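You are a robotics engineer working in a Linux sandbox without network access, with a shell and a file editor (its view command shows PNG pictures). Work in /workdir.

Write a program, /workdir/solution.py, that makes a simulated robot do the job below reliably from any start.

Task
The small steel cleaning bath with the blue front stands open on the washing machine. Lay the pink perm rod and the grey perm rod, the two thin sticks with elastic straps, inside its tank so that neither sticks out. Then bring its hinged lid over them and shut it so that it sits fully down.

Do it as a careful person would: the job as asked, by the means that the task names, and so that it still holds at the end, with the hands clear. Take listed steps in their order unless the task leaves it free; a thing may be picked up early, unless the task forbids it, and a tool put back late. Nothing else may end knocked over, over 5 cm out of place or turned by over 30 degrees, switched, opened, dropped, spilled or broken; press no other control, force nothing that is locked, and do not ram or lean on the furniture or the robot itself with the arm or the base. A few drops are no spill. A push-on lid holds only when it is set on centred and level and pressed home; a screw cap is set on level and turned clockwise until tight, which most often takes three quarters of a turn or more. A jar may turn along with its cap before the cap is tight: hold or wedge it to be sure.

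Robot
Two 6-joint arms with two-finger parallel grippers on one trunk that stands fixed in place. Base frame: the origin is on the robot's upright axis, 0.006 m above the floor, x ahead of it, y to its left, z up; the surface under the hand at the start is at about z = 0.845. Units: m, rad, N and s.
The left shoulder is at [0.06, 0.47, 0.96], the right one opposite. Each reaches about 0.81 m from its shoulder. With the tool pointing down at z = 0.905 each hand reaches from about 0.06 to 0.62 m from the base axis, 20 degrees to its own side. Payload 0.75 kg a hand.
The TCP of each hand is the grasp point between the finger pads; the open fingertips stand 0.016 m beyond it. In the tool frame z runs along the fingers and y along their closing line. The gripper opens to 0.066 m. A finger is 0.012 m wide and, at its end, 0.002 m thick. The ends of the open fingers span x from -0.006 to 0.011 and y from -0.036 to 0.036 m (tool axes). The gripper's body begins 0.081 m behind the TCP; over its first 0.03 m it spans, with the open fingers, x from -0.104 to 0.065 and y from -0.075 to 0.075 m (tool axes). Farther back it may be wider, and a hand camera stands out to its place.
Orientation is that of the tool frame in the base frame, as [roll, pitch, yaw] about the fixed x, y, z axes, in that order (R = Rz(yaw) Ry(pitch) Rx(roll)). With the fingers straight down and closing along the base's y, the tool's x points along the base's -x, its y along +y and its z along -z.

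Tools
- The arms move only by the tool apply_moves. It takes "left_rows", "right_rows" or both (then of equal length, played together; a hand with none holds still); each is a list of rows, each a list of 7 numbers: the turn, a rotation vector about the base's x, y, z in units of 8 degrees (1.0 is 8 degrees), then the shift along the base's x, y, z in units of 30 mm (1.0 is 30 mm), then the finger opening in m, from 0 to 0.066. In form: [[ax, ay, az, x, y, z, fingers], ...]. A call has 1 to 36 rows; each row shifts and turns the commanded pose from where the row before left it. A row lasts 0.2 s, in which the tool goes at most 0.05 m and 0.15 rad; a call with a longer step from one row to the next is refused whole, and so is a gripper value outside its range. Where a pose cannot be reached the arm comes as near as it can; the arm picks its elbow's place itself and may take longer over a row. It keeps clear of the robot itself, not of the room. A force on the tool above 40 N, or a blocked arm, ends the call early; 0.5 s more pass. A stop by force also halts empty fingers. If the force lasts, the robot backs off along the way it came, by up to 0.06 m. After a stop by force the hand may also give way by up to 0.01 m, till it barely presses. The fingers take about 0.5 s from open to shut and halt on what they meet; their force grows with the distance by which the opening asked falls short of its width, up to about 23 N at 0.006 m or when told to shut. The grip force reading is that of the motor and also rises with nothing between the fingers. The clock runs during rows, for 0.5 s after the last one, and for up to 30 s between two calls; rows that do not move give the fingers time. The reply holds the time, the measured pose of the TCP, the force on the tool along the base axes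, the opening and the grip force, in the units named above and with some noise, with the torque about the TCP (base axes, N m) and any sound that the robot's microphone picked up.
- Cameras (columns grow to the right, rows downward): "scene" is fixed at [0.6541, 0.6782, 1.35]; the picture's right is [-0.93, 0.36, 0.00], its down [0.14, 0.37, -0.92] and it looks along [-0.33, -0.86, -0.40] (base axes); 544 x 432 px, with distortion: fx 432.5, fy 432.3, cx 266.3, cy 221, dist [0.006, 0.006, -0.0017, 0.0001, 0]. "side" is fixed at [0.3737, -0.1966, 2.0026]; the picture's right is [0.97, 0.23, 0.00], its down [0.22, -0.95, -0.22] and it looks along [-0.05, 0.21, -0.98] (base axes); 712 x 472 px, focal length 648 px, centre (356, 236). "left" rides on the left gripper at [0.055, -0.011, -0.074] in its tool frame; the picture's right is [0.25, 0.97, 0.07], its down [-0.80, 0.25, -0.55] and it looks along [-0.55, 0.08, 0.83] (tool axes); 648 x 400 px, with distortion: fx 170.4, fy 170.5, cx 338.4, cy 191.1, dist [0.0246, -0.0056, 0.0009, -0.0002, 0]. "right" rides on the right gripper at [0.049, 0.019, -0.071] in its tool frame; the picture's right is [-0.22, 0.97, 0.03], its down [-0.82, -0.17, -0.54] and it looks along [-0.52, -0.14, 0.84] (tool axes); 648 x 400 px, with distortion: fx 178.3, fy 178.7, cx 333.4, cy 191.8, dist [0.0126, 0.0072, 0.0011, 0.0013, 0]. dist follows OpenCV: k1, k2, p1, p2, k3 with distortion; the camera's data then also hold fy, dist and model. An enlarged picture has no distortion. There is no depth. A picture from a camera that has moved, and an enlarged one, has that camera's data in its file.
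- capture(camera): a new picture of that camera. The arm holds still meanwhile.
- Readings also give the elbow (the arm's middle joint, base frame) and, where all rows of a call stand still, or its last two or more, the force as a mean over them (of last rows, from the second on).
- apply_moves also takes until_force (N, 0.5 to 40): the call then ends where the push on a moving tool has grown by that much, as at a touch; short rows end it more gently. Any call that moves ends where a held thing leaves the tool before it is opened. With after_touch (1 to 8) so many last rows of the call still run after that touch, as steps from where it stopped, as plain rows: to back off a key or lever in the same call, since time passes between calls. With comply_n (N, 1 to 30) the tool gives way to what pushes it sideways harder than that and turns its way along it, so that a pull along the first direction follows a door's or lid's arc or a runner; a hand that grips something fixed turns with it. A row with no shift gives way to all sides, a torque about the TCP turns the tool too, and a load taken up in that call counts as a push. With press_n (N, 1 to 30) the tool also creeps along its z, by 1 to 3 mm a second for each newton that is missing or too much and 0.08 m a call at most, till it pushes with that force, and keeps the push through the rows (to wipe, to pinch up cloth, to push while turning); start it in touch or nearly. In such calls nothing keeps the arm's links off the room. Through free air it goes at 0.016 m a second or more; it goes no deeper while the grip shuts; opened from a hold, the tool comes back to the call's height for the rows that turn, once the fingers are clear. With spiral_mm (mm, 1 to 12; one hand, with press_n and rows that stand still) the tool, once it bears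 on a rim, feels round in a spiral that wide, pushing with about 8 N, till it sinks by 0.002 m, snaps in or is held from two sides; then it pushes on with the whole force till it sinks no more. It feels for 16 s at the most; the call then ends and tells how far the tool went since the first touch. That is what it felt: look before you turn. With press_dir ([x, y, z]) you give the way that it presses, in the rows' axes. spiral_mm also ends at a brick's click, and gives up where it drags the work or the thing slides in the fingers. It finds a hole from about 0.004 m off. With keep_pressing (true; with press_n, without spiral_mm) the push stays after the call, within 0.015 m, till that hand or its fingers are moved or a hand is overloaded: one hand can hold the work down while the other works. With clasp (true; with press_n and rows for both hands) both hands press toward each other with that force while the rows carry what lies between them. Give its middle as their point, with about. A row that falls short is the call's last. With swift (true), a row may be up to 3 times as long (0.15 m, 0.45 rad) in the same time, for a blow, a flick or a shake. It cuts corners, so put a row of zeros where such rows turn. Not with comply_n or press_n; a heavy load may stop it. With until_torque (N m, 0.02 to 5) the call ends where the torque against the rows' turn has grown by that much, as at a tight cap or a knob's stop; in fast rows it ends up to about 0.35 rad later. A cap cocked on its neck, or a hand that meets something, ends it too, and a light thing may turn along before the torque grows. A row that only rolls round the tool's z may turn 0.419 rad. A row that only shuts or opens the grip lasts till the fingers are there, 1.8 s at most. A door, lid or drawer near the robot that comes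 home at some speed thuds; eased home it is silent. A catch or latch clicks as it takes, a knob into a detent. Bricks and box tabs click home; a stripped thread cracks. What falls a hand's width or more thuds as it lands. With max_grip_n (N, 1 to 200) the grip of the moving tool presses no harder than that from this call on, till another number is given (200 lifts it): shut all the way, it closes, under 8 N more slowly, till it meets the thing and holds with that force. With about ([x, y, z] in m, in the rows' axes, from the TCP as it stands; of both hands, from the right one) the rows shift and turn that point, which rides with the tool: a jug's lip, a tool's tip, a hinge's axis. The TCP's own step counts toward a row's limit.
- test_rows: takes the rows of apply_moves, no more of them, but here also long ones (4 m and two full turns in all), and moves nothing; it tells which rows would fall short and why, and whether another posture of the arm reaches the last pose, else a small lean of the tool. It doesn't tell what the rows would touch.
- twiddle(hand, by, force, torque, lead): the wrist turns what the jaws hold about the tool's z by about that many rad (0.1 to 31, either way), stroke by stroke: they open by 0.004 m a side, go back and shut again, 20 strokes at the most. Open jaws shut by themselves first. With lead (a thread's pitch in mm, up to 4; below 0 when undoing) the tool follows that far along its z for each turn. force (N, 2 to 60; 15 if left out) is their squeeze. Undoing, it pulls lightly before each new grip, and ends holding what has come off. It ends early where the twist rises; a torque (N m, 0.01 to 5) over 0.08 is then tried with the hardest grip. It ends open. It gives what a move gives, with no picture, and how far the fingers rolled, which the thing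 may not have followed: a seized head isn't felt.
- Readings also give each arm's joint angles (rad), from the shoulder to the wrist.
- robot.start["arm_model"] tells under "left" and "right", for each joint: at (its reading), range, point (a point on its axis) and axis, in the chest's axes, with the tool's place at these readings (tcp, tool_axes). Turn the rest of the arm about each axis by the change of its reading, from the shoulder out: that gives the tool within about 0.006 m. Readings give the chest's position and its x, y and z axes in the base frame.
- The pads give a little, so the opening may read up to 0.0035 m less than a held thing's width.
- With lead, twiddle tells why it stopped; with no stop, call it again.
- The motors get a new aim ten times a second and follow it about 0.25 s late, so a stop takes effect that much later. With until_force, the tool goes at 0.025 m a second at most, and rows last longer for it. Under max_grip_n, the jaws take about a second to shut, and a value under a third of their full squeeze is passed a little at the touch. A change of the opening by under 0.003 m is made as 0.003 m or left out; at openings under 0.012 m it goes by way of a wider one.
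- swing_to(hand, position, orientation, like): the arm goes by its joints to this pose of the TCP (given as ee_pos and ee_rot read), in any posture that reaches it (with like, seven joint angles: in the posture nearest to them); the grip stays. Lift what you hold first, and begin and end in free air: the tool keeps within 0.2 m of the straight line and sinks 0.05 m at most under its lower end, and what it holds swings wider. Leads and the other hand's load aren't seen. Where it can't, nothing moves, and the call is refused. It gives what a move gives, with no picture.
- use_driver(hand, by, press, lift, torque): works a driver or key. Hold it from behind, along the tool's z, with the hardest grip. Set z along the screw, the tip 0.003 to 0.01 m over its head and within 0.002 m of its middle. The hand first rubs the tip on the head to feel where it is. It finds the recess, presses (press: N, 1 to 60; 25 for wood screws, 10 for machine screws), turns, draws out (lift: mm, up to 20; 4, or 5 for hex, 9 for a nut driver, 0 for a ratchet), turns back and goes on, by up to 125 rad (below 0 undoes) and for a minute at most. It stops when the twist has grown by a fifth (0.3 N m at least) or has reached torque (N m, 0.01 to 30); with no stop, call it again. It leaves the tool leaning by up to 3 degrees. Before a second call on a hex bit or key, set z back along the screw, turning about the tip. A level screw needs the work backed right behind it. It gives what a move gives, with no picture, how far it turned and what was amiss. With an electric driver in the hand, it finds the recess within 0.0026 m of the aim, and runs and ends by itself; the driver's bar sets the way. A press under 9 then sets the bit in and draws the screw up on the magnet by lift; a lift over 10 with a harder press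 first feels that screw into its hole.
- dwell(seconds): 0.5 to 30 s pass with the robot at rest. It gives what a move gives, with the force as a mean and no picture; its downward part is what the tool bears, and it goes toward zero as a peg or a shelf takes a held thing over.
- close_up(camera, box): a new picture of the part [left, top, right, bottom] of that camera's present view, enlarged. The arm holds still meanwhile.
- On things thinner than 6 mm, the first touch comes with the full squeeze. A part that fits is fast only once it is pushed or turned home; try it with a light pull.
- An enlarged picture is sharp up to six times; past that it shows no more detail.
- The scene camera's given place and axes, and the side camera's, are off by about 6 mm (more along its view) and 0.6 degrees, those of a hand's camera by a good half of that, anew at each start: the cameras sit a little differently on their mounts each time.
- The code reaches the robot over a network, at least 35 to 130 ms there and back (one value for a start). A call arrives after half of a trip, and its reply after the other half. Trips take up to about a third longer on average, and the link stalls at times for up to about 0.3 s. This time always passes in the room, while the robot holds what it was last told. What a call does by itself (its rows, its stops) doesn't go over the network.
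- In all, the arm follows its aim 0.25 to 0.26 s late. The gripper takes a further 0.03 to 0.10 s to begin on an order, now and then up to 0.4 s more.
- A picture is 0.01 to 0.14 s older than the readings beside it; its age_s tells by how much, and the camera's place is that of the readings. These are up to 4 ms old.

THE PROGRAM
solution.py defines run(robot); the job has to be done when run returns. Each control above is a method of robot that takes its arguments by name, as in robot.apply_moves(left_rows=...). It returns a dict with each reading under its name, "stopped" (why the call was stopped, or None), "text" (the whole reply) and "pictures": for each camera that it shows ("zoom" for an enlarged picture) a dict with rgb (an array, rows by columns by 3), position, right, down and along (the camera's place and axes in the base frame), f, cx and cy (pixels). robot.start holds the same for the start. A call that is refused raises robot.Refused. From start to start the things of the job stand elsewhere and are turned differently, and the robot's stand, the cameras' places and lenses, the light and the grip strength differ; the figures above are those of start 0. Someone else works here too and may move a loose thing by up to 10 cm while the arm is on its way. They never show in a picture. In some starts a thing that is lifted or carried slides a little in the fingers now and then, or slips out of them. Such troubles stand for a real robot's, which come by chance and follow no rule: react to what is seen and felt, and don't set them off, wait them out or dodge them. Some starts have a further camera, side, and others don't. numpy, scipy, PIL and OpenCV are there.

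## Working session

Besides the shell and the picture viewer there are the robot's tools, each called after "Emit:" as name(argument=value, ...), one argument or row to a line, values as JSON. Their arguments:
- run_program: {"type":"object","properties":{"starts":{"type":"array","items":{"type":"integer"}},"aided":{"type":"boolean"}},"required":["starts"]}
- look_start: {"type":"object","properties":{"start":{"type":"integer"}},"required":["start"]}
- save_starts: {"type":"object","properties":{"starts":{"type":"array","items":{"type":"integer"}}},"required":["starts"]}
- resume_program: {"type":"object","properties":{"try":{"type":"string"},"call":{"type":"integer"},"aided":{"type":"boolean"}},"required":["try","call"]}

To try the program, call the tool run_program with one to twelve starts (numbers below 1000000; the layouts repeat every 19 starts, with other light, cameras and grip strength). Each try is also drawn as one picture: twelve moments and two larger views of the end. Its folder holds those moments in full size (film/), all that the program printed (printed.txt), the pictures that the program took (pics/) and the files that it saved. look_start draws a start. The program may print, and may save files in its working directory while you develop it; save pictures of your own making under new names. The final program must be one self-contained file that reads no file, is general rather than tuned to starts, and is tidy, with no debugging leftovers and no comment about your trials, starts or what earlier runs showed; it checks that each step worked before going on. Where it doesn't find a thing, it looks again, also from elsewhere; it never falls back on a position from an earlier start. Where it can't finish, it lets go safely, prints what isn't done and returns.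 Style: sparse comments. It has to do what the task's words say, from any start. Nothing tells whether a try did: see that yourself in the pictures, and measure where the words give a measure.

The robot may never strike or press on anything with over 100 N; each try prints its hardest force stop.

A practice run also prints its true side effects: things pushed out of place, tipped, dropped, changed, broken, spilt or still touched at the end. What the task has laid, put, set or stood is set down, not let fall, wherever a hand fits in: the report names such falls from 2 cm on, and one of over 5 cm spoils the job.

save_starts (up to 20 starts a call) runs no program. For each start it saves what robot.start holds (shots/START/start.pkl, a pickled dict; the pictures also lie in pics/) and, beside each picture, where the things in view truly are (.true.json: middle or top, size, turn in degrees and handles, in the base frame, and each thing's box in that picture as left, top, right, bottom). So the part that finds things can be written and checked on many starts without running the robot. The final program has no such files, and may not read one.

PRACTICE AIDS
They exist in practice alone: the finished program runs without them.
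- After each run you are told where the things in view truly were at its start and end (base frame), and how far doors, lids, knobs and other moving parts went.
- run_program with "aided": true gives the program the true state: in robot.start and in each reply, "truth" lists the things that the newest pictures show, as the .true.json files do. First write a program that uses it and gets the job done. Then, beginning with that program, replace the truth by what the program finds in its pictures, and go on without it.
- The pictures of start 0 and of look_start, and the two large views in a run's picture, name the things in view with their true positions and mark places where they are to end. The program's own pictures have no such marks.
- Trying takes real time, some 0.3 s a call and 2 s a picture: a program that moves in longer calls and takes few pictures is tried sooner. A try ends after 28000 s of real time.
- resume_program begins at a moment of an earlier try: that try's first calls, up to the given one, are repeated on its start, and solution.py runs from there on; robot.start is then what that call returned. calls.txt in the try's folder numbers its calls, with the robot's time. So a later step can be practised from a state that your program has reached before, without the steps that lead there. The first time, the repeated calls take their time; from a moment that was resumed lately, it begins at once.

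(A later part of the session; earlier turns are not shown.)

```bash
cd /workdir && cat src/1_robot.py src/3_rods.py
```

```text
"""Lay both perm rods in the cleaning bath and shut its lid."""
import copy
import itertools
from dataclasses import dataclass, replace
from functools import reduce

import cv2
import numpy as np
from scipy import ndimage
from scipy.interpolate import RegularGridInterpolator
from scipy.optimize import least_squares
from scipy.spatial import cKDTree
from scipy.spatial.transform import Rotation

X, Y, Z = np.eye(3)
WIDE_OPEN = 0.066
TIP = np.array([0.003, 0.0, 0.016])  # middle of the fingertips, tool frame
SURFACE = 0.85  # rough height of the work top
WORK_AREA = ((0.2, 0.9), (-0.5, 0.5))


class Setback(Exception):
    """A step did not work out."""
    weight = 1


class NotFound(Setback):
    """A whole search was in vain."""
    weight = 4


# ---------------------------------------------------------------- geometry

def turn(vector):
    vector = np.asarray(vector, float)
    return Rotation.from_rotvec(vector.reshape(-1, 3)).as_matrix().reshape(vector.shape + (3,))


def about(axis, angle):
    return turn(scaled(angle, axis))


def turn_vector(matrix):
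    return Rotation.from_matrix(matrix).as_rotvec()


def inverse(matrix):
    return np.swapaxes(matrix, -1, -2)


def norm(vector):
    return np.sqrt(np.einsum("...i,...i", vector, vector))


def unit(vector):
    return vector / np.maximum(norm(vector), 1e-9)[..., None]


def vec(*parts):
    return np.stack(np.broadcast_arrays(*parts), -1).astype(float)


def scaled(factors, vectors):
    return np.asarray(factors)[..., None] * vectors


def posed(place, axes, points):
    """Points of the tool frame in the base frame."""
    return place[..., None, :] + points @ inverse(axes)


def grid(*axes):
    return np.stack(np.meshgrid(*axes, indexing="ij"), -1).reshape(-1, len(axes))


def wrap(angle, period=2 * np.pi):
    return (angle + period / 2) % period - period / 2


def corner_distance(*beyond):
    """Signed distance from a solid, given how far a point lies beyond each of its square-set faces."""
    return np.sqrt(sum(np.maximum(way, 0) ** 2 for way in beyond)) + np.minimum(reduce(np.maximum, beyond), 0)


def box_distance(points, centre, half):
    return corner_distance(*[np.abs(points[..., k] - centre[k]) - half[k] for k in range(len(half))])


def crowding(room, least, plenty):
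    """A cost: 0 with plenty of room, 1 with the least that will do, rising steeply below that."""
    lack = np.maximum(plenty - room, 0) / (plenty - least)
    return np.where(lack < 1, lack ** 2, 15 * lack - 14)


def minimise(cost, bounds, size=50, rounds=50):
    """Differential evolution: the lowest cost within bounds and its parameters."""
    dice = np.random.default_rng(0)
    low, high = np.transpose(bounds)
    pool = dice.uniform(low, high, (20 * size, len(low)))
    costs = np.concatenate([cost(*part.T) for part in np.split(pool, 20)])
    pool, costs = pool[costs.argsort()[:size]], np.sort(costs)[:size]
    for k in range(rounds):
        leaders = pool[dice.choice(costs.argsort()[:max(5, size - 2 * k)], size)]
        first, second = pool[dice.integers(size, size=(2, size))]
        trials = pool + dice.uniform(0.2, 0.8, (size, 1)) * (leaders - pool + first - second)
        nudged = pool + dice.normal(size=pool.shape) * (high - low) * 0.06 * (1 - k / rounds)
        trials = np.clip(np.where(dice.random((size, 1)) < 0.3 + k / rounds, trials, nudged), low, high)
        trial_costs = cost(*trials.T)
        better = trial_costs < costs
        pool[better], costs[better] = trials[better], trial_costs[better]
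    return costs.min(), pool[costs.argmin()]


def peaks(places, scores, spacing, count):
    """Indices of the best scores whose places lie at least spacing apart."""
    scores, found = np.array(scores, float), []
    while len(found) < count and np.isfinite(scores).any():
        found.append(int(scores.argmax()))
        scores[(np.abs(places - places[found[-1]]) < spacing).all(1)] = -np.inf
    return found


# ---------------------------------------------------------------- the robot's shape and joints

def loft(*sections, spacing=0.014):
    """Points on a solid given by rectangular sections (z, x from, x to, y from, y to)."""
    points = []
    for first, second in itertools.pairwise(sections):
        for z, x0, x1, y0, y1 in np.linspace(first, second, 2 + int(abs(first[0] - second[0]) / spacing)):
            layer = grid(np.linspace(x0, x1, 2 + int((x1 - x0) / spacing)),
                         np.linspace(y0, y1, 2 + int((y1 - y0) / spacing)), [z])
            points.append(layer[np.isin(layer[:, 0], (x0, x1)) | np.isin(layer[:, 1], (y0, y1))])
    return np.unique(np.vstack(points).round(4), axis=0)


FINGER = loft((0.016, -0.004, 0.010, 0, 0.002), (-0.020, -0.019, 0.020, 0.002, 0.017),
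              (-0.048, -0.029, 0.031, 0.005, 0.026), (-0.076, -0.021, 0.021, 0.006, 0.026))
PALM = [loft((-0.075, -0.021, 0.021, -0.076, 0.076), (-0.100, -0.024, 0.024, -0.076, 0.076), spacing=0.02),
        loft((-0.096, -0.106, -0.095, -0.025, 0.025), (-0.118, -0.117, -0.035, -0.025, 0.025),
             (-0.140, -0.080, -0.035, -0.025, 0.025), spacing=0.026),
        loft((-0.100, -0.036, 0.034, -0.033, 0.033), (-0.220, -0.033, 0.033, -0.033, 0.033), spacing=0.036)]
CAMERA_BODY = loft((0.005, -0.012, 0.012, -0.013, 0.013), (-0.022, -0.012, 0.014, -0.013, 0.013))
FINGER_POINTS = 2 * len(FINGER)


class Kinematics:
    """Closed-form kinematics of one arm; joint vectors leave out the fixed third joint."""

    def __init__(self, model, chest):
        points, angles = np.array(model["point"]), model["at"]
        self.sense = np.sign(model["axis"][0][2])
        self.shoulder = points[1] + chest
        self.upper = norm(points[3] - points[1])
        self.fore = norm(points[5] - points[3])
        self.hand = norm(np.array(model["tcp"]) - points[5])
        self.kink = angles[3] - np.arccos(unit(points[3] - points[1]) @ unit(points[5] - points[3]))
        self.low, self.high = np.delete(model["range"], 2, 0).T

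    def forward(self, joints):
        """TCP, tool axes and elbow."""
        q = np.moveaxis(joints, -1, 0)
        pan = about(Z, self.sense * q[0])
        elbow = self.shoulder + self.upper * (pan @ about(Y, q[1] + self.kink))[..., 2]
        fore = pan @ about(Y, q[1] + q[2])
        axes = fore @ about(Z, self.sense * q[3]) @ about(Y, q[4]) @ about(Z, self.sense * q[5])
        return elbow + self.fore * fore[..., 2] + self.hand * axes[..., 2], axes, elbow

    def solve(self, place, axes):
        """Joints for a pose; a pose out of reach gives an overstretched elbow."""
        wrist = place - self.hand * axes[..., 2] - self.shoulder
        pan = np.arctan2(wrist[..., 1], wrist[..., 0])
        cosine = (norm(wrist) ** 2 - self.upper ** 2 - self.fore ** 2) / (2 * self.upper * self.fore)
        bend = np.arccos(np.clip(cosine, -1, 1)) - np.maximum(cosine - 1, 0)
        lift = (np.arctan2(norm(wrist[..., :2]), wrist[..., 2])
                - np.arctan2(self.fore * np.sin(bend), self.upper + self.fore * np.cos(bend)))
        rest = inverse(about(Z, pan) @ about(Y, lift + bend)) @ axes
        return vec(self.sense * pan, lift - self.kink, bend + self.kink,
                   self.sense * np.arctan2(rest[..., 1, 2], rest[..., 0, 2]),
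                   np.arccos(np.clip(rest[..., 2, 2], -1, 1)),
                   self.sense * np.arctan2(rest[..., 2, 1], -rest[..., 2, 0]))

    def strain(self, joints):
        """A cost that grows near the joints' ends and near a straight elbow or wrist."""
        return (crowding(np.minimum(joints - self.low, self.high - joints).min(-1), 0.08, 0.3)
                + crowding(joints[..., 2] - self.kink, 0.5, 0.9) + crowding(joints[..., 4], 0.3, 0.6)
                + crowding(-np.abs(joints[..., 3]), -1.9, -1.4))

    def dragged(self, joints, senses):
        """The pose to aim at, so that joints that move in these senses get there against their friction."""
        span = self.upper * np.sin(joints[1] + self.kink) + self.fore * np.sin(joints[1] + joints[2])
        drag = [0.0025 * senses[0], 0.037 * span * (senses[1] - 1), 0.004 * senses[2], 0, 0, 0]
        return self.forward(joints + drag)[:2]

    def links(self, joints):
        """Points along the middle of the upper arm and the forearm."""
        place, axes, elbow = self.forward(joints)
        return (np.linspace(self.shoulder, elbow, 5, axis=-2),
                np.linspace(elbow, place - self.hand * axes[..., 2], 10, axis=-2))


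# ---------------------------------------------------------------- rods and other things on the work top

ROD_HALF, ROD_END, ROD_WAIST, ROD_HEIGHT = 0.0382, 0.0065, 0.0041, 0.0075
STATIONS = np.linspace(-0.93, 0.93, 12)
PROFILE = ROD_WAIST + (ROD_END - ROD_WAIST) * np.abs(STATIONS)
BLACK = -1.15  # tone against the bare top


@dataclass(frozen=True)
class Rod:
    colour: str
    middle: np.ndarray
    yaw: float
    half: float = ROD_HALF
    match: float = 0.0

    @property
    def points(self):
        return rod_points(self.middle, heading(self.yaw))


def heading(yaw):
    return vec(np.cos(yaw), np.sin(yaw), 0)


def rod_points(middle, direction):
    """Centres of balls as thick as the rod's ends that fill it."""
    return middle[..., None, :] + scaled(np.linspace(-1, 1, 7) * (ROD_HALF - ROD_END), direction[..., None, :])


def backdrop(view, bath, point, radius):
    """The tone of the bright, bare surface round a point."""
    around = point + grid(*[np.linspace(-radius, radius, 25)] * 2, [0])
    tones = view.pick(view.tone, view.project(around))[bath.leaves_seen(view, around)]
    if len(tones) < 10:
        tones = view.tone[::8, ::8].reshape(-1, 3)
    return np.median(tones[tones[:, 1] >= np.median(tones[:, 1])], axis=0)


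def colour_match(view, bath, colour, point, radius):
    """For each pixel, how much it looks like that rod, from 0 to 1. On the top, grey has to be thin and darker."""
    tones = view.tone - backdrop(view, bath, point, radius)
    red, green, blue = np.moveaxis(tones, -1, 0)
    if colour == "pink":
        margins = [red - green - 0.12, blue - green + 0.1]
    else:
        margins = [0.25 - (red - green), 0.45 - np.ptp(tones, axis=-1)]
        if point[2] < bath.z + TANK_FLOOR:
            disc = cv2.getStructuringElement(cv2.MORPH_ELLIPSE, (int(0.028 * view.scale(point)) | 1,) * 2)
            beside = cv2.morphologyEx(green, cv2.MORPH_CLOSE, disc)
            margins += [beside - green - 0.06, beside + 1.0, green - beside - BLACK - 0.05]
    return np.clip(np.min(margins, 0) / 0.12, 0, 1)


def rod_match(view, bath, hue, middle, yaw, half):
    """How well the picture shows a rod's colour and waisted outline, with no edges going on past its ends."""
    def edge(points, normals):
        pixels = view.project(points)
        normals = unit(view.project(points + 0.001 * normals) - pixels)
        slopes = view.blend(view.slope, pixels + np.multiply.outer((0, -blur, blur), normals))
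        steep = (np.abs((slopes * normals).sum(-1)) - 2 * np.abs((slopes * normals[..., ::-1]) @ [1, -1])).clip(1e-6)
        crest = (steep[0] / steep.max(0)) ** 3 * steep[0] / (steep[0] + view.faint)
        return np.where(bath.leaves_seen(view, points), crest, 0.3).mean(-1)

    blur = max(1.2, 0.0007 * view.scale(middle.mean(0)))
    middle, direction = middle[:, None], heading(yaw)[:, None]
    across = unit(np.cross(direction, middle - view.origin))
    axis = middle + scaled(np.outer(half, STATIONS), direction)
    seen = bath.leaves_seen(view, axis)
    sides, fills, ends = [], [], []
    for sign in (-1, 1):
        flank = scaled(np.outer(half / ROD_HALF, PROFILE), sign * across)
        sides.append(edge(axis + flank, across))
        fills.append(np.where(seen, view.pick(hue, view.project(axis + 0.55 * flank)), 0.7).mean(-1))
        end = middle + scaled(sign * half[:, None], direction)
        ray = unit(end - view.origin)
        outward = sign * np.cross(ray, across)
        cap = scaled(np.abs((ray * direction).sum(-1)) * [0.9, 1, 0.9], outward) + scaled([-0.45, 0, 0.45], across)
        past = scaled([1.5, 1.5, 2.4, 2.4], sign * direction) + scaled([-0.85, 0.85] * 2, across)
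        ends.append(edge(end + ROD_END * cap, outward) - 0.7 * edge(end + ROD_END * past, across))
    return (sum(sides) + np.minimum(*sides) + sum(ends)) / 5 * np.minimum(0.4 * (sum(fills) + np.minimum(*fills)), 1)


def fit_rod(view, bath, hue, rod):
    """Slide the rod and each of its ends in turn to where they match best."""
    doubt = ROD_HALF * (0.05 + 0.022 / norm(rod.middle - view.origin))
    along, across = heading(rod.yaw + np.array([0, np.pi / 2]))
    moves = np.array([[*0.003 * across, 0, 0], [0, 0, 0, 0.08, 0], [*0.015 * along, 0, 0],
                      *[[*0.006 * sign * along, 0, 0.006] for sign in (-1, 1)],
                      *[[*0.002 * sign * across, 0.002 / ROD_HALF, 0] for sign in (-1, 1)]])
    for move in np.vstack([moves, moves, moves / 3]):
        trials = [*rod.middle, rod.yaw, rod.half] + np.outer(np.linspace(-1, 1, 41), move)
        trials[:, 4] = trials[:, 4].clip(ROD_HALF - doubt, ROD_HALF + doubt)
        scores = rod_match(view, bath, hue, trials[:, :3], *trials[:, 3:].T)
        best = trials[scores.argmax()]
        rod = Rod(rod.colour, best[:3], *best[3:], scores.max())
    return rod


def search_rod(view, bath, colour, centre, reach):
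    """The likeliest poses, best first, of a rod whose middle is level with the centre and within reach of it."""
    hue = colour_match(view, bath, colour, centre, np.clip(reach, 0.06, 0.2))
    places = centre + grid(*[np.arange(-reach, reach, 0.002)] * 2, [0])
    places = places[bath.leaves_seen(view, places) & (view.pick(hue, view.project(places)) > 0.3)
                    & ((tank_room(bath.to_own(places)) > 0) == (centre[2] > bath.z + TANK_FLOOR))]
    if not len(places):
        return []
    reward = view.edge_reward(max(1.2, 0.0012 * view.scale(centre)))
    stations = np.r_[-1.6, -1.3, STATIONS, 1.3, 1.6]
    within = np.abs(stations) < 1
    yaws, scores = np.arange(36) * np.pi / 36, []
    for direction in heading(yaws):
        flank = scaled(np.interp(stations, STATIONS, PROFILE), unit(np.cross(direction, places - view.origin))[:, None])
        pixels = view.project(places[:, None] + scaled(ROD_HALF * stations, direction) + [flank, -flank])
        column, row = np.moveaxis(np.clip(np.rint(pixels), 0, view.size - 1).astype(int), -1, 0)
        sides = reward[direction_bins(pixels[:, :, -1:] - pixels[:, :, :1]), row, column] @ np.where(within, 1, -2)
        filled = view.pick(hue, pixels.mean(0))
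        scores.append((sides.sum(0) + sides.min(0) + filled @ np.where(within, 0.5, -1)) * filled[:, within].mean(-1))
    rods = [fit_rod(view, bath, hue, Rod(colour, places[k], yaws[np.argmax(scores, 0)[k]], size * ROD_HALF))
            for k in peaks(places, np.max(scores, 0), 0.005 + reach / 30, 4 + int(40 * reach))
            for size in ((1,) if reach > 0.1 else (0.9, 1, 1.13))]
    return [rods[k] for k in peaks(np.array([rod.middle for rod in rods]), [rod.match for rod in rods], 0.025, 4)]


def lies_on_top(view, bath, rod):
    """Whether the same surface shows on both sides of a rod, unlike beside a strip of trim below the top's edge."""
    across = unit(np.cross(heading(rod.yaw), rod.middle - view.origin))
    beside = rod.points[:, None, None] + scaled(np.outer((-1, 1), np.arange(0.009, 0.02, 0.002)), across)
    tones = (view.pick(view.tone, view.project(beside)) - backdrop(view, bath, rod.middle, 0.06))[..., 1]
    return np.ptp(np.median(tones * bath.leaves_seen(view, beside), 0).max(-1)) < 0.55


@dataclass(frozen=True)
class Sighting:
    view: View
    rod: Rod
    doubt: float  # how far the line of sight may miss the rod

    @property
    def ray(self):
        return unit(self.rod.middle - self.view.origin)

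    def aligned(self, middle):
        """The view, shifted so that the rod in it lies at that place and has about its usual size."""
        trust = 0.75 * (self.rod.match > 0.6 and abs(self.ray @ heading(self.rod.yaw)) < 0.6)
        origin = middle + (self.view.origin - self.rod.middle) * (ROD_HALF / self.rod.half) ** trust
        return self.view.fixed([*self.view.fix[:3], *(origin - self.view.given_origin)])


def merged(sightings):
    """The rod that fits all its sightings best."""
    rods = [sighting.rod for sighting in sightings]
    weights = [(np.eye(3) - np.outer(sighting.ray, sighting.ray))[:2, :2] / sighting.doubt ** 2
               for sighting in sightings]
    place = np.linalg.solve(sum(weights), sum(weight @ rod.middle[:2] for weight, rod in zip(weights, rods)))
    steepest = min(sightings, key=lambda sighting: sighting.ray[2] * sighting.rod.match).rod
    return replace(steepest, middle=vec(*place, steepest.middle[2]), match=np.mean([rod.match for rod in rods]))


def find_cord(views, bath, rod):
    """Points near the rod that look like cord or plug in every view that shows them."""
    points = rod.middle + grid(*[np.arange(-0.12, 0.121, 0.004)] * 2, np.arange(-0.002, 0.13, 0.004))
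    points = points[(tank_room(bath.to_own(points)) < -0.02) & (cKDTree(rod.points).query(points)[0] > 0.013)]
    support = np.zeros(len(points))
    for view in views:
        scale = view.scale(rod.middle)
        black = ((view.tone - backdrop(view, bath, rod.middle, 0.08)).max(-1) < BLACK + 0.15).astype(np.uint8)
        broad = cv2.morphologyEx(black, cv2.MORPH_OPEN, np.ones((int(0.06 * scale) | 1,) * 2, np.uint8))
        pixels = view.project(points)
        seen = bath.leaves_seen(view, points, 0.004)
        near_black, near_broad = (view.pick(cv2.distanceTransform(1 - mask, cv2.DIST_L2, 3), pixels) < reach * scale
                                  for mask, reach in ((black, 0.002 + 0.02 * norm(points - rod.middle)), (broad, 0.02)))
        keep = near_black | ~seen
        points, support = points[keep], (support + (seen & ~near_broad))[keep]
    return points[support >= min(len(views), 2)]


def find_mugs(views, bath):
    """Feet of coloured, upright things about as big as a mug."""
    feet = grid(np.arange(*WORK_AREA[0], 0.008), np.arange(*WORK_AREA[1], 0.008), [bath.z])
    feet = feet[tank_room(bath.to_own(feet)) < -0.045]
    sweep, height = grid(np.linspace(-1.1, 1.1, 6), np.linspace(0.012, 0.085, 5)).T
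    scores = np.zeros(len(feet))
    for view in views:
        facing = np.arctan2(*(view.origin - feet).T[1::-1])
        wall = feet[:, None] + 0.04 * heading(facing[:, None] + sweep) + scaled(height, Z)
        tones = view.pick(view.tone, view.project(wall)) - backdrop(view, bath, bath.foot, 0.2)
        seen = bath.leaves_seen(view, wall + 0.3 * unit(wall - view.origin), 0.005)
        scores += (seen * np.where(tones[..., 2] - tones[..., 0] > 0.45, 1, -1)).mean(1)
    return [feet[k] for k in peaks(feet, np.where(scores > 0.4, scores, -np.inf), 0.15, 2)]


def find_unfit(views, bath):
    """Points at the height of the top where it is not seen to be bare. Soft shadows do not count."""
    points = vec(*np.ogrid[0.15:0.75:0.006, -0.32:0.32:0.006], bath.z)
    shown, marked = np.zeros((2, *points.shape[:2]), bool)
    for view in views:
        seen = ndimage.minimum_filter(bath.leaves_seen(view, points, 0.004), 3)
        tones = view.pick(view.tone, view.project(points)) - backdrop(view, bath, bath.foot, 0.17)
        sharp = (ndimage.morphological_gradient(tones[..., 1], 3) > 0.4) & (np.abs(tones).max(-1) > 0.5)
        shown, marked = shown | seen, marked | seen & (sharp | (tones.min(-1) < BLACK))
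    return points[marked | ~shown | (tank_room(bath.to_own(points)) > 0)]


@dataclass(frozen=True)
class Top:
    """The left, the near and the right edge of the work top."""
    outward: np.ndarray
    offsets: np.ndarray

    def room(self, points):
        return (self.offsets - points @ self.outward.T).min(-1)


def find_top(views, bath):
    """The top ends at the first long, straight edges on the way out from the bath."""
    step, count = 0.004, 300
    points = grid(*[np.arange(*span, step) for span in WORK_AREA], [bath.z])
    points = points[tank_room(bath.to_own(points)) < -0.02]
    seen = [bath.leaves_seen(view, points, 0.008) for view in views]
    sides, skews = np.radians([90, 180, 270]), np.radians(np.linspace(-15, 15, 41))
    support = np.zeros((len(skews), len(sides), count))
    for k, side in enumerate(sides):
        votes = 0
        for view, shown in zip(views, seen):
            pixels = view.project(points)
            across, along = (view.project(points + step * heading(yaw)) - pixels for yaw in (side, side + np.pi / 2))
            miss = np.choose(direction_bins(along), [view.pick(layer, pixels) for layer in view.edge_distance])
            votes += shown & (miss < 1 + 0.5 * norm(across))
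        for j, outward in enumerate(heading(side + skews)):
            lines = np.rint((points - bath.foot) @ outward / step).clip(0, count - 1).astype(int)
            support[j, k] = np.bincount(lines, votes, count) / (np.bincount(lines, sum(seen), count) + 0.2 / step)
    best = support.max(-1).sum(-1).argmax()
    faint, clear = (support[best] > share * support[best].max(-1, keepdims=True) for share in (0.5, 0.7))
    firsts = (faint & ndimage.maximum_filter1d(clear, int(0.1 / step))).argmax(-1)
    outward = heading(sides + skews[best])
    return Top(outward, outward @ bath.foot + step * firsts)
```

```bash
cd /workdir && cat src/4_plan.py
```

```text
# ---------------------------------------------------------------- planning

TOP_HOVER, TANK_HOVER, GRASP_GAP, RELEASE_GAP = 0.05, 0.08, 0.036, 0.02
GRIP_OFFSETS, GRIP_PITCHES = np.linspace(-0.027, 0.027, 7), np.radians(np.arange(-54, 55, 6))
EASY, TOO_HARD = 4.0, 30.0


def cloud(*points):
    return cKDTree(np.vstack([np.zeros((1, 3)), *points]))


def cloud_distance(tree, points, limit):
    return np.minimum(tree.query(points, distance_upper_bound=limit)[0], limit)


class Scene:
    """What is known of the work top."""

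    def __init__(self, bath, top):
        self.bath, self.top = bath, top
        self.mugs = []
        self.cord = cloud()  # with its plug
        self.unfit = cloud()  # where no rod may be laid
        self.laid = cloud()  # rods in the tank
        self.failed_reaches = []

    def surroundings_distance(self, points):
        mugs = [corner_distance(norm((points - foot)[..., :2]) - 0.047, points[..., 2] - foot[2] - 0.1)
                for foot in self.mugs]
        return reduce(np.minimum, mugs, WORK_AREA[0][1] - 0.06 - points[..., 0])

    def distance(self, points):
        return reduce(np.minimum, [self.bath.body_distance(points), self.bath.lid_distance(points),
                                   self.surroundings_distance(points)])


@dataclass(frozen=True)
class Grip:
    """How a rod sits in the fingers: how far from its middle they hold it, and how they are tipped along it."""
    offset: float
    pitch: float

    @property
    def direction(self):
        return vec(-np.cos(self.pitch), 0, -np.sin(self.pitch))

    @property
    def middle(self):
        depth = (ROD_HEIGHT - 0.006 * np.abs(np.sin(self.pitch))) / np.cos(self.pitch)
        return TIP - scaled(depth, Z) - scaled(self.offset, self.direction)

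    @property
    def points(self):
        return rod_points(self.middle, self.direction)

    @property
    def cost(self):
        return 0.6 * self.pitch ** 2 + (self.offset / 0.032) ** 2

    def change_cost(self, other):
        return 2000 * np.abs(other.offset - self.offset) + 100 * np.abs(other.pitch - self.pitch)


FAR_GRIP = Grip(-0.024, -0.85)  # for a rod at the end of an arm's reach


@dataclass(frozen=True)
class Reach:
    """A true pose of the tool and the straight way from there to its hover."""
    place: np.ndarray
    axes: np.ndarray
    lift: np.ndarray

    @property
    def hover(self):
        return self.place + self.lift, self.axes

    def path(self, count):
        return self.place + np.multiply.outer(np.linspace(0, 1, count), self.lift), self.axes


@dataclass(frozen=True)
class Transfer:
    cost: float
    arm: "Arm"
    grip: Grip
    drop: Reach
    into_tank: bool

    @property
    def middle(self):
        return self.drop.place + self.drop.axes @ self.grip.middle


def reach_for(grip, middle, yaw, lean, tilt=0.0, slant=0.5, height=TOP_HOVER):
    """The reach for a lying rod. lean turns the tool round the rod, tilt raises one end of the rod,
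    slant bends the way up toward the tool's own direction."""
    axes = about(Z, yaw) @ about(Y, tilt) @ about(X, lean) @ about(Y, np.pi + grip.pitch)
    place = middle - np.einsum("...ij,...j", axes, grip.middle)
    way = scaled(1 - slant, Z) - scaled(slant, axes[..., 2])
    return Reach(place, axes, height * way / np.maximum(way[..., 2:], 0.3))


def posture_cost(arm, scene, joints):
    return 1.5 * arm.model.strain(joints) + crowding(scene.distance(arm.model.links(joints)[1]).min(-1), 0.05, 0.075)


def reach_cost(arm, scene, reach, gap):
    path = reach.path(2 + int(reach.lift[..., 2].max() / 0.06))
    points = posed(*path, arm.shape(gap))
    palm_height = points[0, :, FINGER_POINTS:, 2].min(-1) - scene.bath.z
    repeats = sum(np.exp(-(norm(reach.place - failed.place) / 0.03) ** 2
                         - (norm((reach.axes - failed.axes) @ Z) / 0.35) ** 2) for failed in scene.failed_reaches)
    room = scene.distance(points).min(-1)
    return (3 * crowding(room.min(0), 0.008, 0.026) + 2 * crowding(room[-1], 0.016, 0.04) + 2 * repeats
            + crowding(palm_height, 0.015, 0.035) + posture_cost(arm, scene, arm.joints_for(*path)).max(0))


def cord_cost(arm, scene, reach):
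    """The price of brushing the cord or the plug, and a far higher one of catching them in the grip."""
    brushed = 1 - cloud_distance(scene.cord, posed(*reach.path(2), arm.shape(GRASP_GAP)), 0.01) / 0.01
    local = (scene.cord.data[::1 + scene.cord.n // 400] - reach.place[:, None]) @ reach.axes
    between = corner_distance(np.abs(local[..., 0] - TIP[0]) - 0.007 - 0.35 * (TIP[2] - local[..., 2]),
                              np.abs(local[..., 1]) - GRASP_GAP / 2, np.abs(local[..., 2] + 0.03) - 0.046)
    caught = np.clip(1 - between.min(-1) / 0.012, 0, 1.5)
    return 1.5 * brushed.max((0, -1)) + 0.05 * brushed.sum((0, -1)) + 5 * caught ** 2


def edge_cost(scene, reach):
    """The price of a fingertip beside the top: unless it is the higher one, it catches on the edge."""
    tips = posed(reach.place, reach.axes, TIP + np.outer((-0.5, 0.5), GRASP_GAP * Y))
    beside = np.interp(scene.top.room(tips), (-0.06, -0.04, 0, 0.006), (0, 1, 1, 0))
    return 400 * (beside * np.maximum(tips[..., ::-1, 2] - tips[..., 2] + 0.002, 0)).sum(-1)


def grasp_cost(arm, scene, grip, middle, yaw, lean):
    reach = reach_for(grip, middle, yaw, lean)
    return (grip.cost + 7 * lean ** 2 + reach_cost(arm, scene, reach, GRASP_GAP)
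            + cord_cost(arm, scene, reach) + edge_cost(scene, reach))


def plan_grasp(arm, scene, rod, grip):
    """Cost, yaw and lean of the best way to take the rod in that grip."""
    options = grid([rod.yaw, rod.yaw + np.pi], np.radians([-30, -22, -14, -7, 0, 7, 14, 22, 30]))
    costs = grasp_cost(arm, scene, grip, rod.middle, *options.T)
    return costs.min(), *options[costs.argmin()]


def grip_prices(arm, scene, rod):
    """A function that tells what it costs to take the rod in a grip, and the least of these costs."""
    table = np.array([[plan_grasp(arm, scene, rod, Grip(offset, pitch))[0] for pitch in GRIP_PITCHES]
                      for offset in GRIP_OFFSETS])
    between = RegularGridInterpolator((GRIP_OFFSETS, GRIP_PITCHES), table)
    return lambda grip: between(vec(grip.offset, grip.pitch)), table.min()


def plan_into_tank(arm, scene, price):
    bath = scene.bath

    def unpack(offset, pitch, along, across, yaw, lean, tilt, slant):
        level = np.maximum(FLOAT_LEVEL + 0.004, TANK_FLOOR + ROD_HEIGHT + ROD_HALF * np.abs(np.sin(tilt)))
        grip, spot = Grip(offset, pitch), bath.to_base(vec(along, across, level))
        drop = reach_for(grip, spot, bath.yaw + yaw, lean, tilt, slant, TANK_HOVER)
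        return grip, drop, 5 * tilt ** 2 + 0.2 * slant ** 2

    def cost(*numbers):
        grip, drop, extra = unpack(*numbers)
        rod = posed(*drop.path(6), grip.points)
        toward_lid = bath.to_own(drop.place - 0.085 * drop.axes[..., 2])[:, 1]
        return (price(grip) + extra + reach_cost(arm, scene, drop, RELEASE_GAP) + crowding(-toward_lid, -0.04, -0.03)
                + 2 * crowding(bath.body_distance(rod).min((0, -1)) - ROD_END, 0.004, 0.02)
                + 1.5 * (1 - cloud_distance(scene.laid, rod[0], 0.024).min(-1) / 0.024))

    total, numbers = cheapest(
        minimise(cost, [GRIP_OFFSETS[[0, -1]], GRIP_PITCHES[[0, -1]], (-0.06, 0.06), (-0.035, 0.035),
                        (yaw - 0.55, yaw + 0.55), (-0.9, 0.9), (-0.55, 0.55), (0, 1)], rounds=60)
        for yaw in np.arange(-4, 4) * np.pi / 4)
    return Transfer(total, arm, *unpack(*numbers)[:2], True)


def plan_onto_top(arm, scene, price, onward=None):
    """Lay the rod on a free spot of the top, where the other arm can take it for an onward transfer."""
    def unpack(offset, pitch, x, y, yaw, lean):
        grip, spot = Grip(offset, pitch), vec(x, y, scene.bath.z + ROD_HEIGHT)
        return grip, reach_for(grip, spot, yaw, lean), spot

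    def cost(flip, other_lean, *numbers):
        grip, drop, spot = unpack(*numbers)
        yaw, lean = numbers[4:]
        rod = rod_points(spot, heading(yaw))
        total = (price(grip) + lean ** 2 + reach_cost(arm, scene, drop, GRASP_GAP)
                 + 3 * crowding(cloud_distance(scene.unfit, rod, 0.05).min(-1), 0.008, 0.05)
                 + 3 * crowding(scene.top.room(rod).min(-1), 0.03, 0.055))
        if onward:
            total += grasp_cost(onward.arm, scene, onward.grip, spot, yaw + flip, other_lean) - onward.grip.cost
            total += onward.cost + 1
        return total

    total, numbers = cheapest(
        minimise(cost, [(flip, flip), (-0.52, 0.52), GRIP_OFFSETS[[0, -1]], GRIP_PITCHES[[0, -1]],
                        (0.25, 0.65), (-0.2, 0.2), (yaw - 0.9, yaw + 0.9), (-0.7, 0.7)])
        for flip in (0, np.pi) for yaw in np.arange(4) * np.pi / 2)
    return Transfer(total, arm, *unpack(*numbers[2:])[:2], False)


def plan_transfer(arm, other, scene, price, least, may_hand_over):
    """The best next move for a rod: into the tank, or to where the other arm can take it there."""
    best = plan_into_tank(arm, scene, price)
    for onward_price, bearable in ((lambda grip: 2 * grip.cost, EASY), (FAR_GRIP.change_cost, 2 * EASY)):
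        if best.cost > (least + bearable if may_hand_over else TOO_HARD):
            onward = plan_into_tank(other, scene, onward_price)
            if least + onward.cost + 1 < best.cost:
                best = min(best, plan_onto_top(arm, scene, price, onward), key=lambda plan: plan.cost)
    return best


def cheapest(results):
    return min(results, key=lambda result: result[0])


def plan_slide(arm, scene, grasp, grip):
    """The level shift that draws the grasped rod clear of the cord before it is lifted."""
    shifts = grid(*[np.linspace(-0.08, 0.08, 17)] * 2, [0])
    places = grasp.place + np.concatenate([np.linspace(0 * shifts, shifts, 5)[1:],
                                           np.linspace(shifts, shifts + 2.5 * grasp.lift, 12)[1:]])
    hand = posed(places[1::2], grasp.axes, arm.shape(0.01)[::2])
    snag = 1 - cloud_distance(scene.cord, posed(places, grasp.axes, grip.points), 0.026).min((0, -1)) / 0.026
    brush = 1 - cloud_distance(scene.cord, hand, 0.012).min(-1) / 0.012
    costs = (12 * norm(shifts) + 10 * snag ** 2 + 3 * brush.mean(0)
             + crowding(scene.distance(hand).min((0, -1)), 0.0, 0.012)
             + 0.3 * posture_cost(arm, scene, arm.joints_for(places[3:9], grasp.axes)).max(0))
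    return shifts[costs.argmin()] * (snag[len(shifts) // 2] > 0)


def plan_route(arm, scene, goal, load):
    """Postures from the present one to the goal, and the hand's room at each."""
    start = arm.joints
    steps = np.linspace(0, 1, 25)[:, None]

    def trace(bulges, stride):
        early, late = np.split(vec(*bulges)[..., None, :], 2, -1)
        detour = 8 * steps * (1 - steps) * (early * (1 - steps) ** 2 + late * steps ** 2)
        joints = start + steps * (goal - start) + detour
        place, axes = arm.true_pose_at(joints)
        return joints, place, posed(place, axes, np.vstack([arm.shape(arm.gap)[::stride], load]))

    def cost(*bulges):
        joints, place, points = trace(bulges, 3)
        room, height = scene.distance(points).min(-1), points[..., 2].min(-1) - scene.bath.z
        to_ends = [norm(place - place[:, [end]]) for end in (0, -1)]
        wanted_room = np.minimum(room[:, :1] + 0.4 * to_ends[0], room[:, -1:] + 0.4 * to_ends[1]).clip(max=0.045)
        aside = [norm((place - place[:, [end]])[..., :2]) for end in (0, -1)]
        wanted_height = np.minimum(height[:, :1] + 1.5 * aside[0], height[:, -1:] + 1.5 * aside[1]).clip(max=0.14)
        return (3 * norm(np.diff(points[:, :, ::25], axis=1)).sum(1).mean(-1) + 0.2 * norm(vec(*bulges)) ** 2
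                + crowding(room - wanted_room, -0.012, 0).max(1) + crowding(height - wanted_height, -0.03, 0).max(1)
                + 0.4 * posture_cost(arm, scene, joints[:, 1::2]).mean(1)
                + (len(load) > 0) * np.clip(1 - scene.top.room(place) / 0.06, 0, 1.5).mean(1))

    bulges = np.zeros(12)
    if np.abs(goal - start).max() > 0.12:
        _, bulges = minimise(cost, np.outer([0.3, 0.5, 0.5, 0.4, 0.5, 0.6] * 2, (-1, 1)), size=30, rounds=50)
    joints, _, points = trace(bulges, 1)
    return joints, scene.distance(points).min(-1)


def plan_look(arm, scene, target, eyes=(), distances=(0.3, 0.5)):
    """A true pose clear of all things from which the hand's camera sees the target, from another side than eyes."""
    def pose(forward, sideways, roll, distance):
        axes = turn(vec(forward, sideways, 0)) @ about(Z, roll) @ about(Y, np.pi)
        return target - np.einsum("...ij,...j", axes, arm.lens + scaled(distance, SIGHT)), axes

    def cost(*numbers):
        place, axes = pose(*numbers)
        joints, points = arm.joints_for(place, axes), posed(place, axes, arm.shape(WIDE_OPEN)[::3])
        sight, lens = axes @ SIGHT, place + axes @ arm.lens
        blocked = scene.bath.hides(target + grid(*[(-0.025, 0.025)] * 2, [0.005]), lens[:, None], 0)
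        bath_aside = np.einsum("...i,...ij", unit(scene.bath.top - lens) - sight, axes) * (1.6, 0.8, 0.8)
        return (posture_cost(arm, scene, joints) + crowding(scene.distance(points).min(-1), 0.05, 0.08)
                + crowding(points[..., 2].min(-1) - scene.bath.z, 0.15, 0.18) + 3 * blocked.mean(-1)
                + 2 * (1 + sight[:, 2]) + 0.1 * joints[:, 5] ** 2 + 2 * (numbers[3] - distances[0])
                + norm(bath_aside) ** 2
                + sum(2 * np.clip(1 - norm(sight - unit(target - eye)) / 0.7, 0, 1) for eye in eyes))

    return pose(*minimise(cost, [(-1.1, 1.1), (-1.1, 1.1), (-np.pi, np.pi), distances], size=30, rounds=30)[1])


def plan_stroke(arm, scene, end):
    """Cost and true poses for shut fingertips that push the lid's outside round its hinge to the angle end.
    The first pose leads in and the last leads away."""
    bath, shape = scene.bath, arm.shape(0)
    angles = np.pad(np.linspace(bath.lid, end, 7), 1, "edge")[:, None]
    standoff = np.pad(np.full(7, 0.002), 1, constant_values=0.035)[:, None]
    wanted = np.minimum(0.35 * norm(shape - TIP) - 0.006, 0.03)

    def poses(across, radius, forward, sideways, roll, more_forward, more_sideways):
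        swing = vec(forward + (angles - end) * more_forward, sideways + (angles - end) * more_sideways, 0)
        axes = turn(swing) @ about(Z, roll) @ about(Y, np.pi)
        touch = bath.to_base(HINGE + np.einsum("...ij,...j", about(-X, angles), vec(across, -radius, standoff)))
        return touch - axes @ TIP, axes

    def cost(across, radius, *attitude):
        place, axes = poses(across, radius, *attitude)
        points, joints = posed(place, axes, shape), arm.joints_for(place, axes)
        forearm = arm.model.links(joints)[1]
        forearm_room = np.minimum(bath.lid_distance(forearm, angles), bath.body_distance(forearm)).min(-1)
        room = np.minimum(bath.body_distance(points[..., FINGER_POINTS:, :]).min(-1),
                          scene.surroundings_distance(points).min(-1))
        return ((1.5 * arm.model.strain(joints) + crowding(forearm_room, 0.05, 0.075) + crowding(room, 0.015, 0.035)
                 + 2 * crowding((bath.lid_distance(points, angles) - wanted).min(-1), -0.012, 0)).max(0)
                + crowding(np.minimum(0.101 - np.abs(across), 0.137 - radius), 0.016, 0.034) + 10 * (0.12 - radius)
                + 0.5 * norm(vec(*attitude[3:])) ** 2 + (end == 0) * (1 + axes[-1, :, 2, 2]))

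    bounds = [(0.07, 0.12), (-1.4, 1.4), (-1.4, 1.4), (-np.pi, np.pi), (-0.7, 0.7), (-0.7, 0.7)]
    total, numbers = cheapest(minimise(cost, [side, *bounds], size=30) for side in ((-0.084, -0.055), (0.055, 0.084)))
    place, axes = poses(*numbers[:, None])
    return total, arm, list(zip(place[:, 0], axes[:, 0]))
```

```bash
cd /workdir && cat src/5_move.py
```

```text
# ---------------------------------------------------------------- moving and looking

TURN_UNIT, SHIFT_UNIT, MAX_ROWS = np.radians(8), 0.03, 36
SIGHT = unit(np.array([-0.25, 0, 1]))  # where a hand's camera sees past the fingers, tool frame
MAX_PUSH = np.array([[0.008, 0.008, 0.025], [0.05, 0.05, 0.05]])
FIXED_SLACK, HAND_SLACK = np.repeat((0.012, 0.008), 3), np.repeat((0.06, 0.01), 3)  # doubt in turn and place
ARM_SLACK = np.array([0.02, 0.01, 0.01, 0.05, 0.035, 0.06, 0.012, 0.012, 0.006])  # in joint zeros and base place


def picture_pose(picture):
    return np.array(picture["position"], float), np.column_stack([picture[key] for key in ("right", "down", "along")])


class Camera:
    """A camera and what is known of the error in its pose. A hand shares the error of its camera."""

    def __init__(self, rig, name, arm=None):
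        self.rig, self.name, self.arm = rig, name, arm
        self.first_picture = rig.robot.start["pictures"][name]
        self.forget()

    def forget(self):
        self.twist, self.shift = np.eye(3), np.zeros(3)
        self.slack = HAND_SLACK if self.arm else FIXED_SLACK

    def true_pose(self, origin, axes):
        if not self.arm:
            return origin + self.shift, self.twist @ axes
        (place, tool), (true_place, true_tool) = self.arm.pose, self.arm.true_pose
        return true_place + true_tool @ tool.T @ (origin - place), true_tool @ tool.T @ axes

    def correct(self, twist, shift):
        self.twist, self.shift = twist, shift
        self.slack = HAND_SLACK * np.repeat((0.35, 0.6), 3) if self.arm else FIXED_SLACK / 10

    def learn(self, view):
        """Take over the correction of a view that was taken from where the camera is now."""
        self.correct(turn(view.fix[:3]) @ self.twist, self.shift + view.fix[3:])

    def look(self, point=None, radius=None):
        """A new view, enlarged round the point where that is possible."""
        box = self._box(point, radius) if radius else None
        if box:
            picture = self.rig.robot.close_up(camera=self.name, box=box)["pictures"]["zoom"]
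        else:
            picture = self.rig.robot.capture(camera=self.name)["pictures"][self.name]
        return View(self, picture, [part for arm in self.rig.arms for part in arm.parts()])

    def _box(self, point, radius):
        first = self.first_picture
        origin, axes = self.true_pose(*(self.arm.lens_pose if self.arm else picture_pose(first)))
        local, size = (point - origin) @ axes, np.array(np.shape(first["rgb"])[1::-1])
        if local[2] < radius:
            return None
        pixel = first["f"] * local[:2] / local[2] + (first["cx"], first["cy"])
        half = size * max(radius * first["f"] / local[2] / size[1], 1 / 12)
        if half[0] > 0.47 * size[0] or (pixel < 0).any() or (pixel > size).any():
            return None
        pixel = np.clip(pixel, half, size - half)
        return np.rint([*(pixel - half), *(pixel + half)]).astype(int).tolist()


class Arm:
    """One arm. Poses are (TCP, tool axes); pose and aim are as the motors read them, all others are true."""

    def __init__(self, rig, name):
        self.rig, self.name = rig, name
        self.model = Kinematics(rig.readings["arm_model"][name], rig.readings["chest position"])
        self.camera = Camera(rig, name, self)
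        self.forget()
        self.aim = place, axes = self.pose
        self.opening = min(self.gap, WIDE_OPEN)
        self.senses = np.zeros(6)  # in which the joints moved last
        self.leads = [np.zeros((2, 3))]
        origin, lens_axes = picture_pose(self.camera.first_picture)
        self.lens, self.lens_axes = (origin - place) @ axes, axes.T @ lens_axes

    def forget(self):
        self.camera.forget()
        self.zeros, self.base_shift, self.bearings = np.zeros(6), np.zeros(3), []

    def calibrate(self, view, point):
        """Fit the joints' zero errors to all views that were corrected by a thing at a known point."""
        def misfit(errors):
            places, tools, _ = self.model.forward(postures + errors[:6])
            return np.concatenate([(posed(places + errors[6:], tools, rays[:, None])[:, 0] - points).ravel() / 0.003,
                                   turn_vector(tools @ inverse(attitudes)).ravel() / 0.014, errors / ARM_SLACK])

        axes = view.axes @ self.lens_axes.T
        place = view.origin - axes @ self.lens
        self.bearings.append((view.posture, axes, (point - place) @ axes, point))
        postures, attitudes, rays, points = map(np.array, zip(*self.bearings))
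        self.zeros, self.base_shift = np.split(least_squares(misfit, np.zeros(9), loss="soft_l1").x, [6])
        fitted_place, fitted_axes, _ = self.model.forward(view.posture + self.zeros)
        self.camera.correct(axes @ fitted_axes.T, place - fitted_place + (axes - fitted_axes) @ self.lens)

    def leave_posture(self):
        """Drop the part of the hand's correction that holds only where it was found."""
        self.camera.twist, self.camera.shift = np.eye(3), self.base_shift

    def _reading(self, key):
        return np.array(self.rig.readings[f"{self.name}_{key}"], float)

    @property
    def pose(self):
        return self._reading("ee_pos"), Rotation.from_euler("xyz", self._reading("ee_rot")).as_matrix()

    @property
    def joints(self):
        return self.model.solve(*self.pose) + self.zeros

    @property
    def lead(self):
        """The shift and the turn by which the aim is ahead of the tool, beyond what friction takes."""
        place, axes = self.model.dragged(self.joints - self.zeros, self.senses)
        return np.array([self.aim[0] - place, turn_vector(self.aim[1] @ axes.T)])

    @property
    def push(self):
        """The lead beyond its usual one, as when the tool presses on something."""
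        return self.lead - np.median(self.leads, 0)

    @property
    def gap(self):
        return float(self._reading("finger_gap"))

    @property
    def holds_rod(self):
        return self.opening == 0 and 0.003 < self.gap < 0.017

    @property
    def lens_pose(self):
        place, axes = self.pose
        return place + axes @ self.lens, axes @ self.lens_axes

    @property
    def true_pose(self):
        return self.true_pose_at(self.joints)

    def true_pose_at(self, joints):
        place, axes, _ = self.model.forward(joints)
        true_axes = self.camera.twist @ axes
        return place + self.camera.shift + (axes - true_axes) @ self.lens, true_axes

    def joints_for(self, place, true_axes):
        axes = self.camera.twist.T @ true_axes
        return self.model.solve(place - self.camera.shift - (axes - true_axes) @ self.lens, axes)

    def _hand_parts(self, gap):
        finger = FINGER + Y * gap / 2
        return [finger, finger * [1, -1, 1], *PALM]

    def shape(self, gap):
        return np.vstack([*self._hand_parts(gap), CAMERA_BODY + self.lens])

    def parts(self):
        corners = grid(*[(-0.035, 0.035)] * 3)
        return ([posed(*self.true_pose, part) for part in self._hand_parts(self.gap)]
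                + [(link[:, None] + corners).reshape(-1, 3) for link in self.model.links(self.joints)])

    def _play(self, aims, pace):
        rows = []
        for place, axes in aims:
            shift, spin = place - self.aim[0], turn_vector(axes @ self.aim[1].T)
            count = int(max(norm(shift) / pace, norm(spin) / min(0.14, 5 * pace))) + 1
            rows += [np.r_[spin / count / TURN_UNIT, shift / count / SHIFT_UNIT, self.opening].tolist()] * count
            self.aim = place, axes
        for first in range(0, len(rows), MAX_ROWS):
            reply = self.rig.robot.apply_moves(**{f"{self.name}_rows": rows[first:first + MAX_ROWS]})
            self.rig.readings.update(reply)
            if reply["stopped"] or "out of reach" in reply["text"]:
                self._halt(reply["stopped"] or "its aim is out of reach")
        if norm(self.lead[0]) > 0.06:
            self._halt("it does not follow its aim")

    def _halt(self, reason):
        self.aim, self.leads = self.pose, self.leads[:1]
        raise Setback(f"the {self.name} arm was stopped: {reason}")

    def set_opening(self, opening, sink=0.0):
        self.opening = float(opening)
        place, axes = self.aim
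        self._play([(place - share * sink * Z, axes) for share in (0.7, 1, 1, 1)], 1)

    def follow(self, postures, pace=0.03, push=0.0):
        """Go through postures, taking up the joints' friction before each step."""
        shift, twist = np.median(self.leads, 0) + push
        aims = []
        for joints, onward in itertools.pairwise([self.joints, *postures, postures[-1], postures[-1]]):
            self.senses = np.clip(self.senses + (onward - joints) / 0.003, -1, 1)
            place, axes = self.model.dragged(joints - self.zeros, self.senses)
            aims.append((place + shift, turn(twist) @ axes))
        self._play(aims, pace)
        self.leads.append(self.lead)

    def steer(self, place, axes, pace=0.015):
        """Go to a pose nearby and make up for the present lag, but only gently to the side."""
        self.follow([self.joints_for(place, axes)], pace, np.clip(self.push, -MAX_PUSH, MAX_PUSH))

    def settle(self, place, axes, tolerance=0.004):
        for _ in range(4):
            if norm(self.push[0]) > 0.016:
                raise Setback(f"something is in the way of the {self.name} hand")
            now_place, now_axes = self.true_pose
            if norm(place - now_place) < tolerance and norm(turn_vector(axes @ now_axes.T)) < 10 * tolerance:
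                return
            self.steer(place, axes)

    def lower(self, reach, beyond, press=0.0055):
        """Go down a reach in steps, till that far beyond its end or till the tool bears on something
        and falls behind by press. Returns the height that is left."""
        def height():
            return self.true_pose[0][2] - reach.place[2]

        stalled, patience = 0.0, 0.02
        for _ in range(30):
            before = height()
            step = min(np.clip(0.5 * (before - 0.008), 0.004, 0.018), before + beyond)
            if step < 0.001 or stalled > patience:
                break
            self.steer(reach.place + reach.lift * max(before - step, 0) / reach.lift[2] + Z * min(before - step, 0),
                       reach.axes, 0.008)
            stalled += step - (before - height())
            if before - height() > 0.55 * step:
                stalled, patience = min(stalled, 0), press + 0.007 * (height() > 0.018)
            stalled = max(stalled, -0.004)
        self._play([(self.aim[0] + Z * max(stalled - 0.003, 0), self.aim[1])], 0.01)
        return height()

    def rise(self, lift):
        place, axes = self.true_pose
        for share in (0.15, 0.35, 0.65, 1.0):
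            self.steer(place + share * lift, axes)


class Rig:
    """The robot with its newest readings."""

    def __init__(self, robot):
        self.robot = robot
        self.readings = dict(robot.start)
        self.arms = [Arm(self, name) for name in ("left", "right")]
        self.fixed_cameras = [Camera(self, name) for name in ("scene", "side") if name in robot.start["pictures"]]
```

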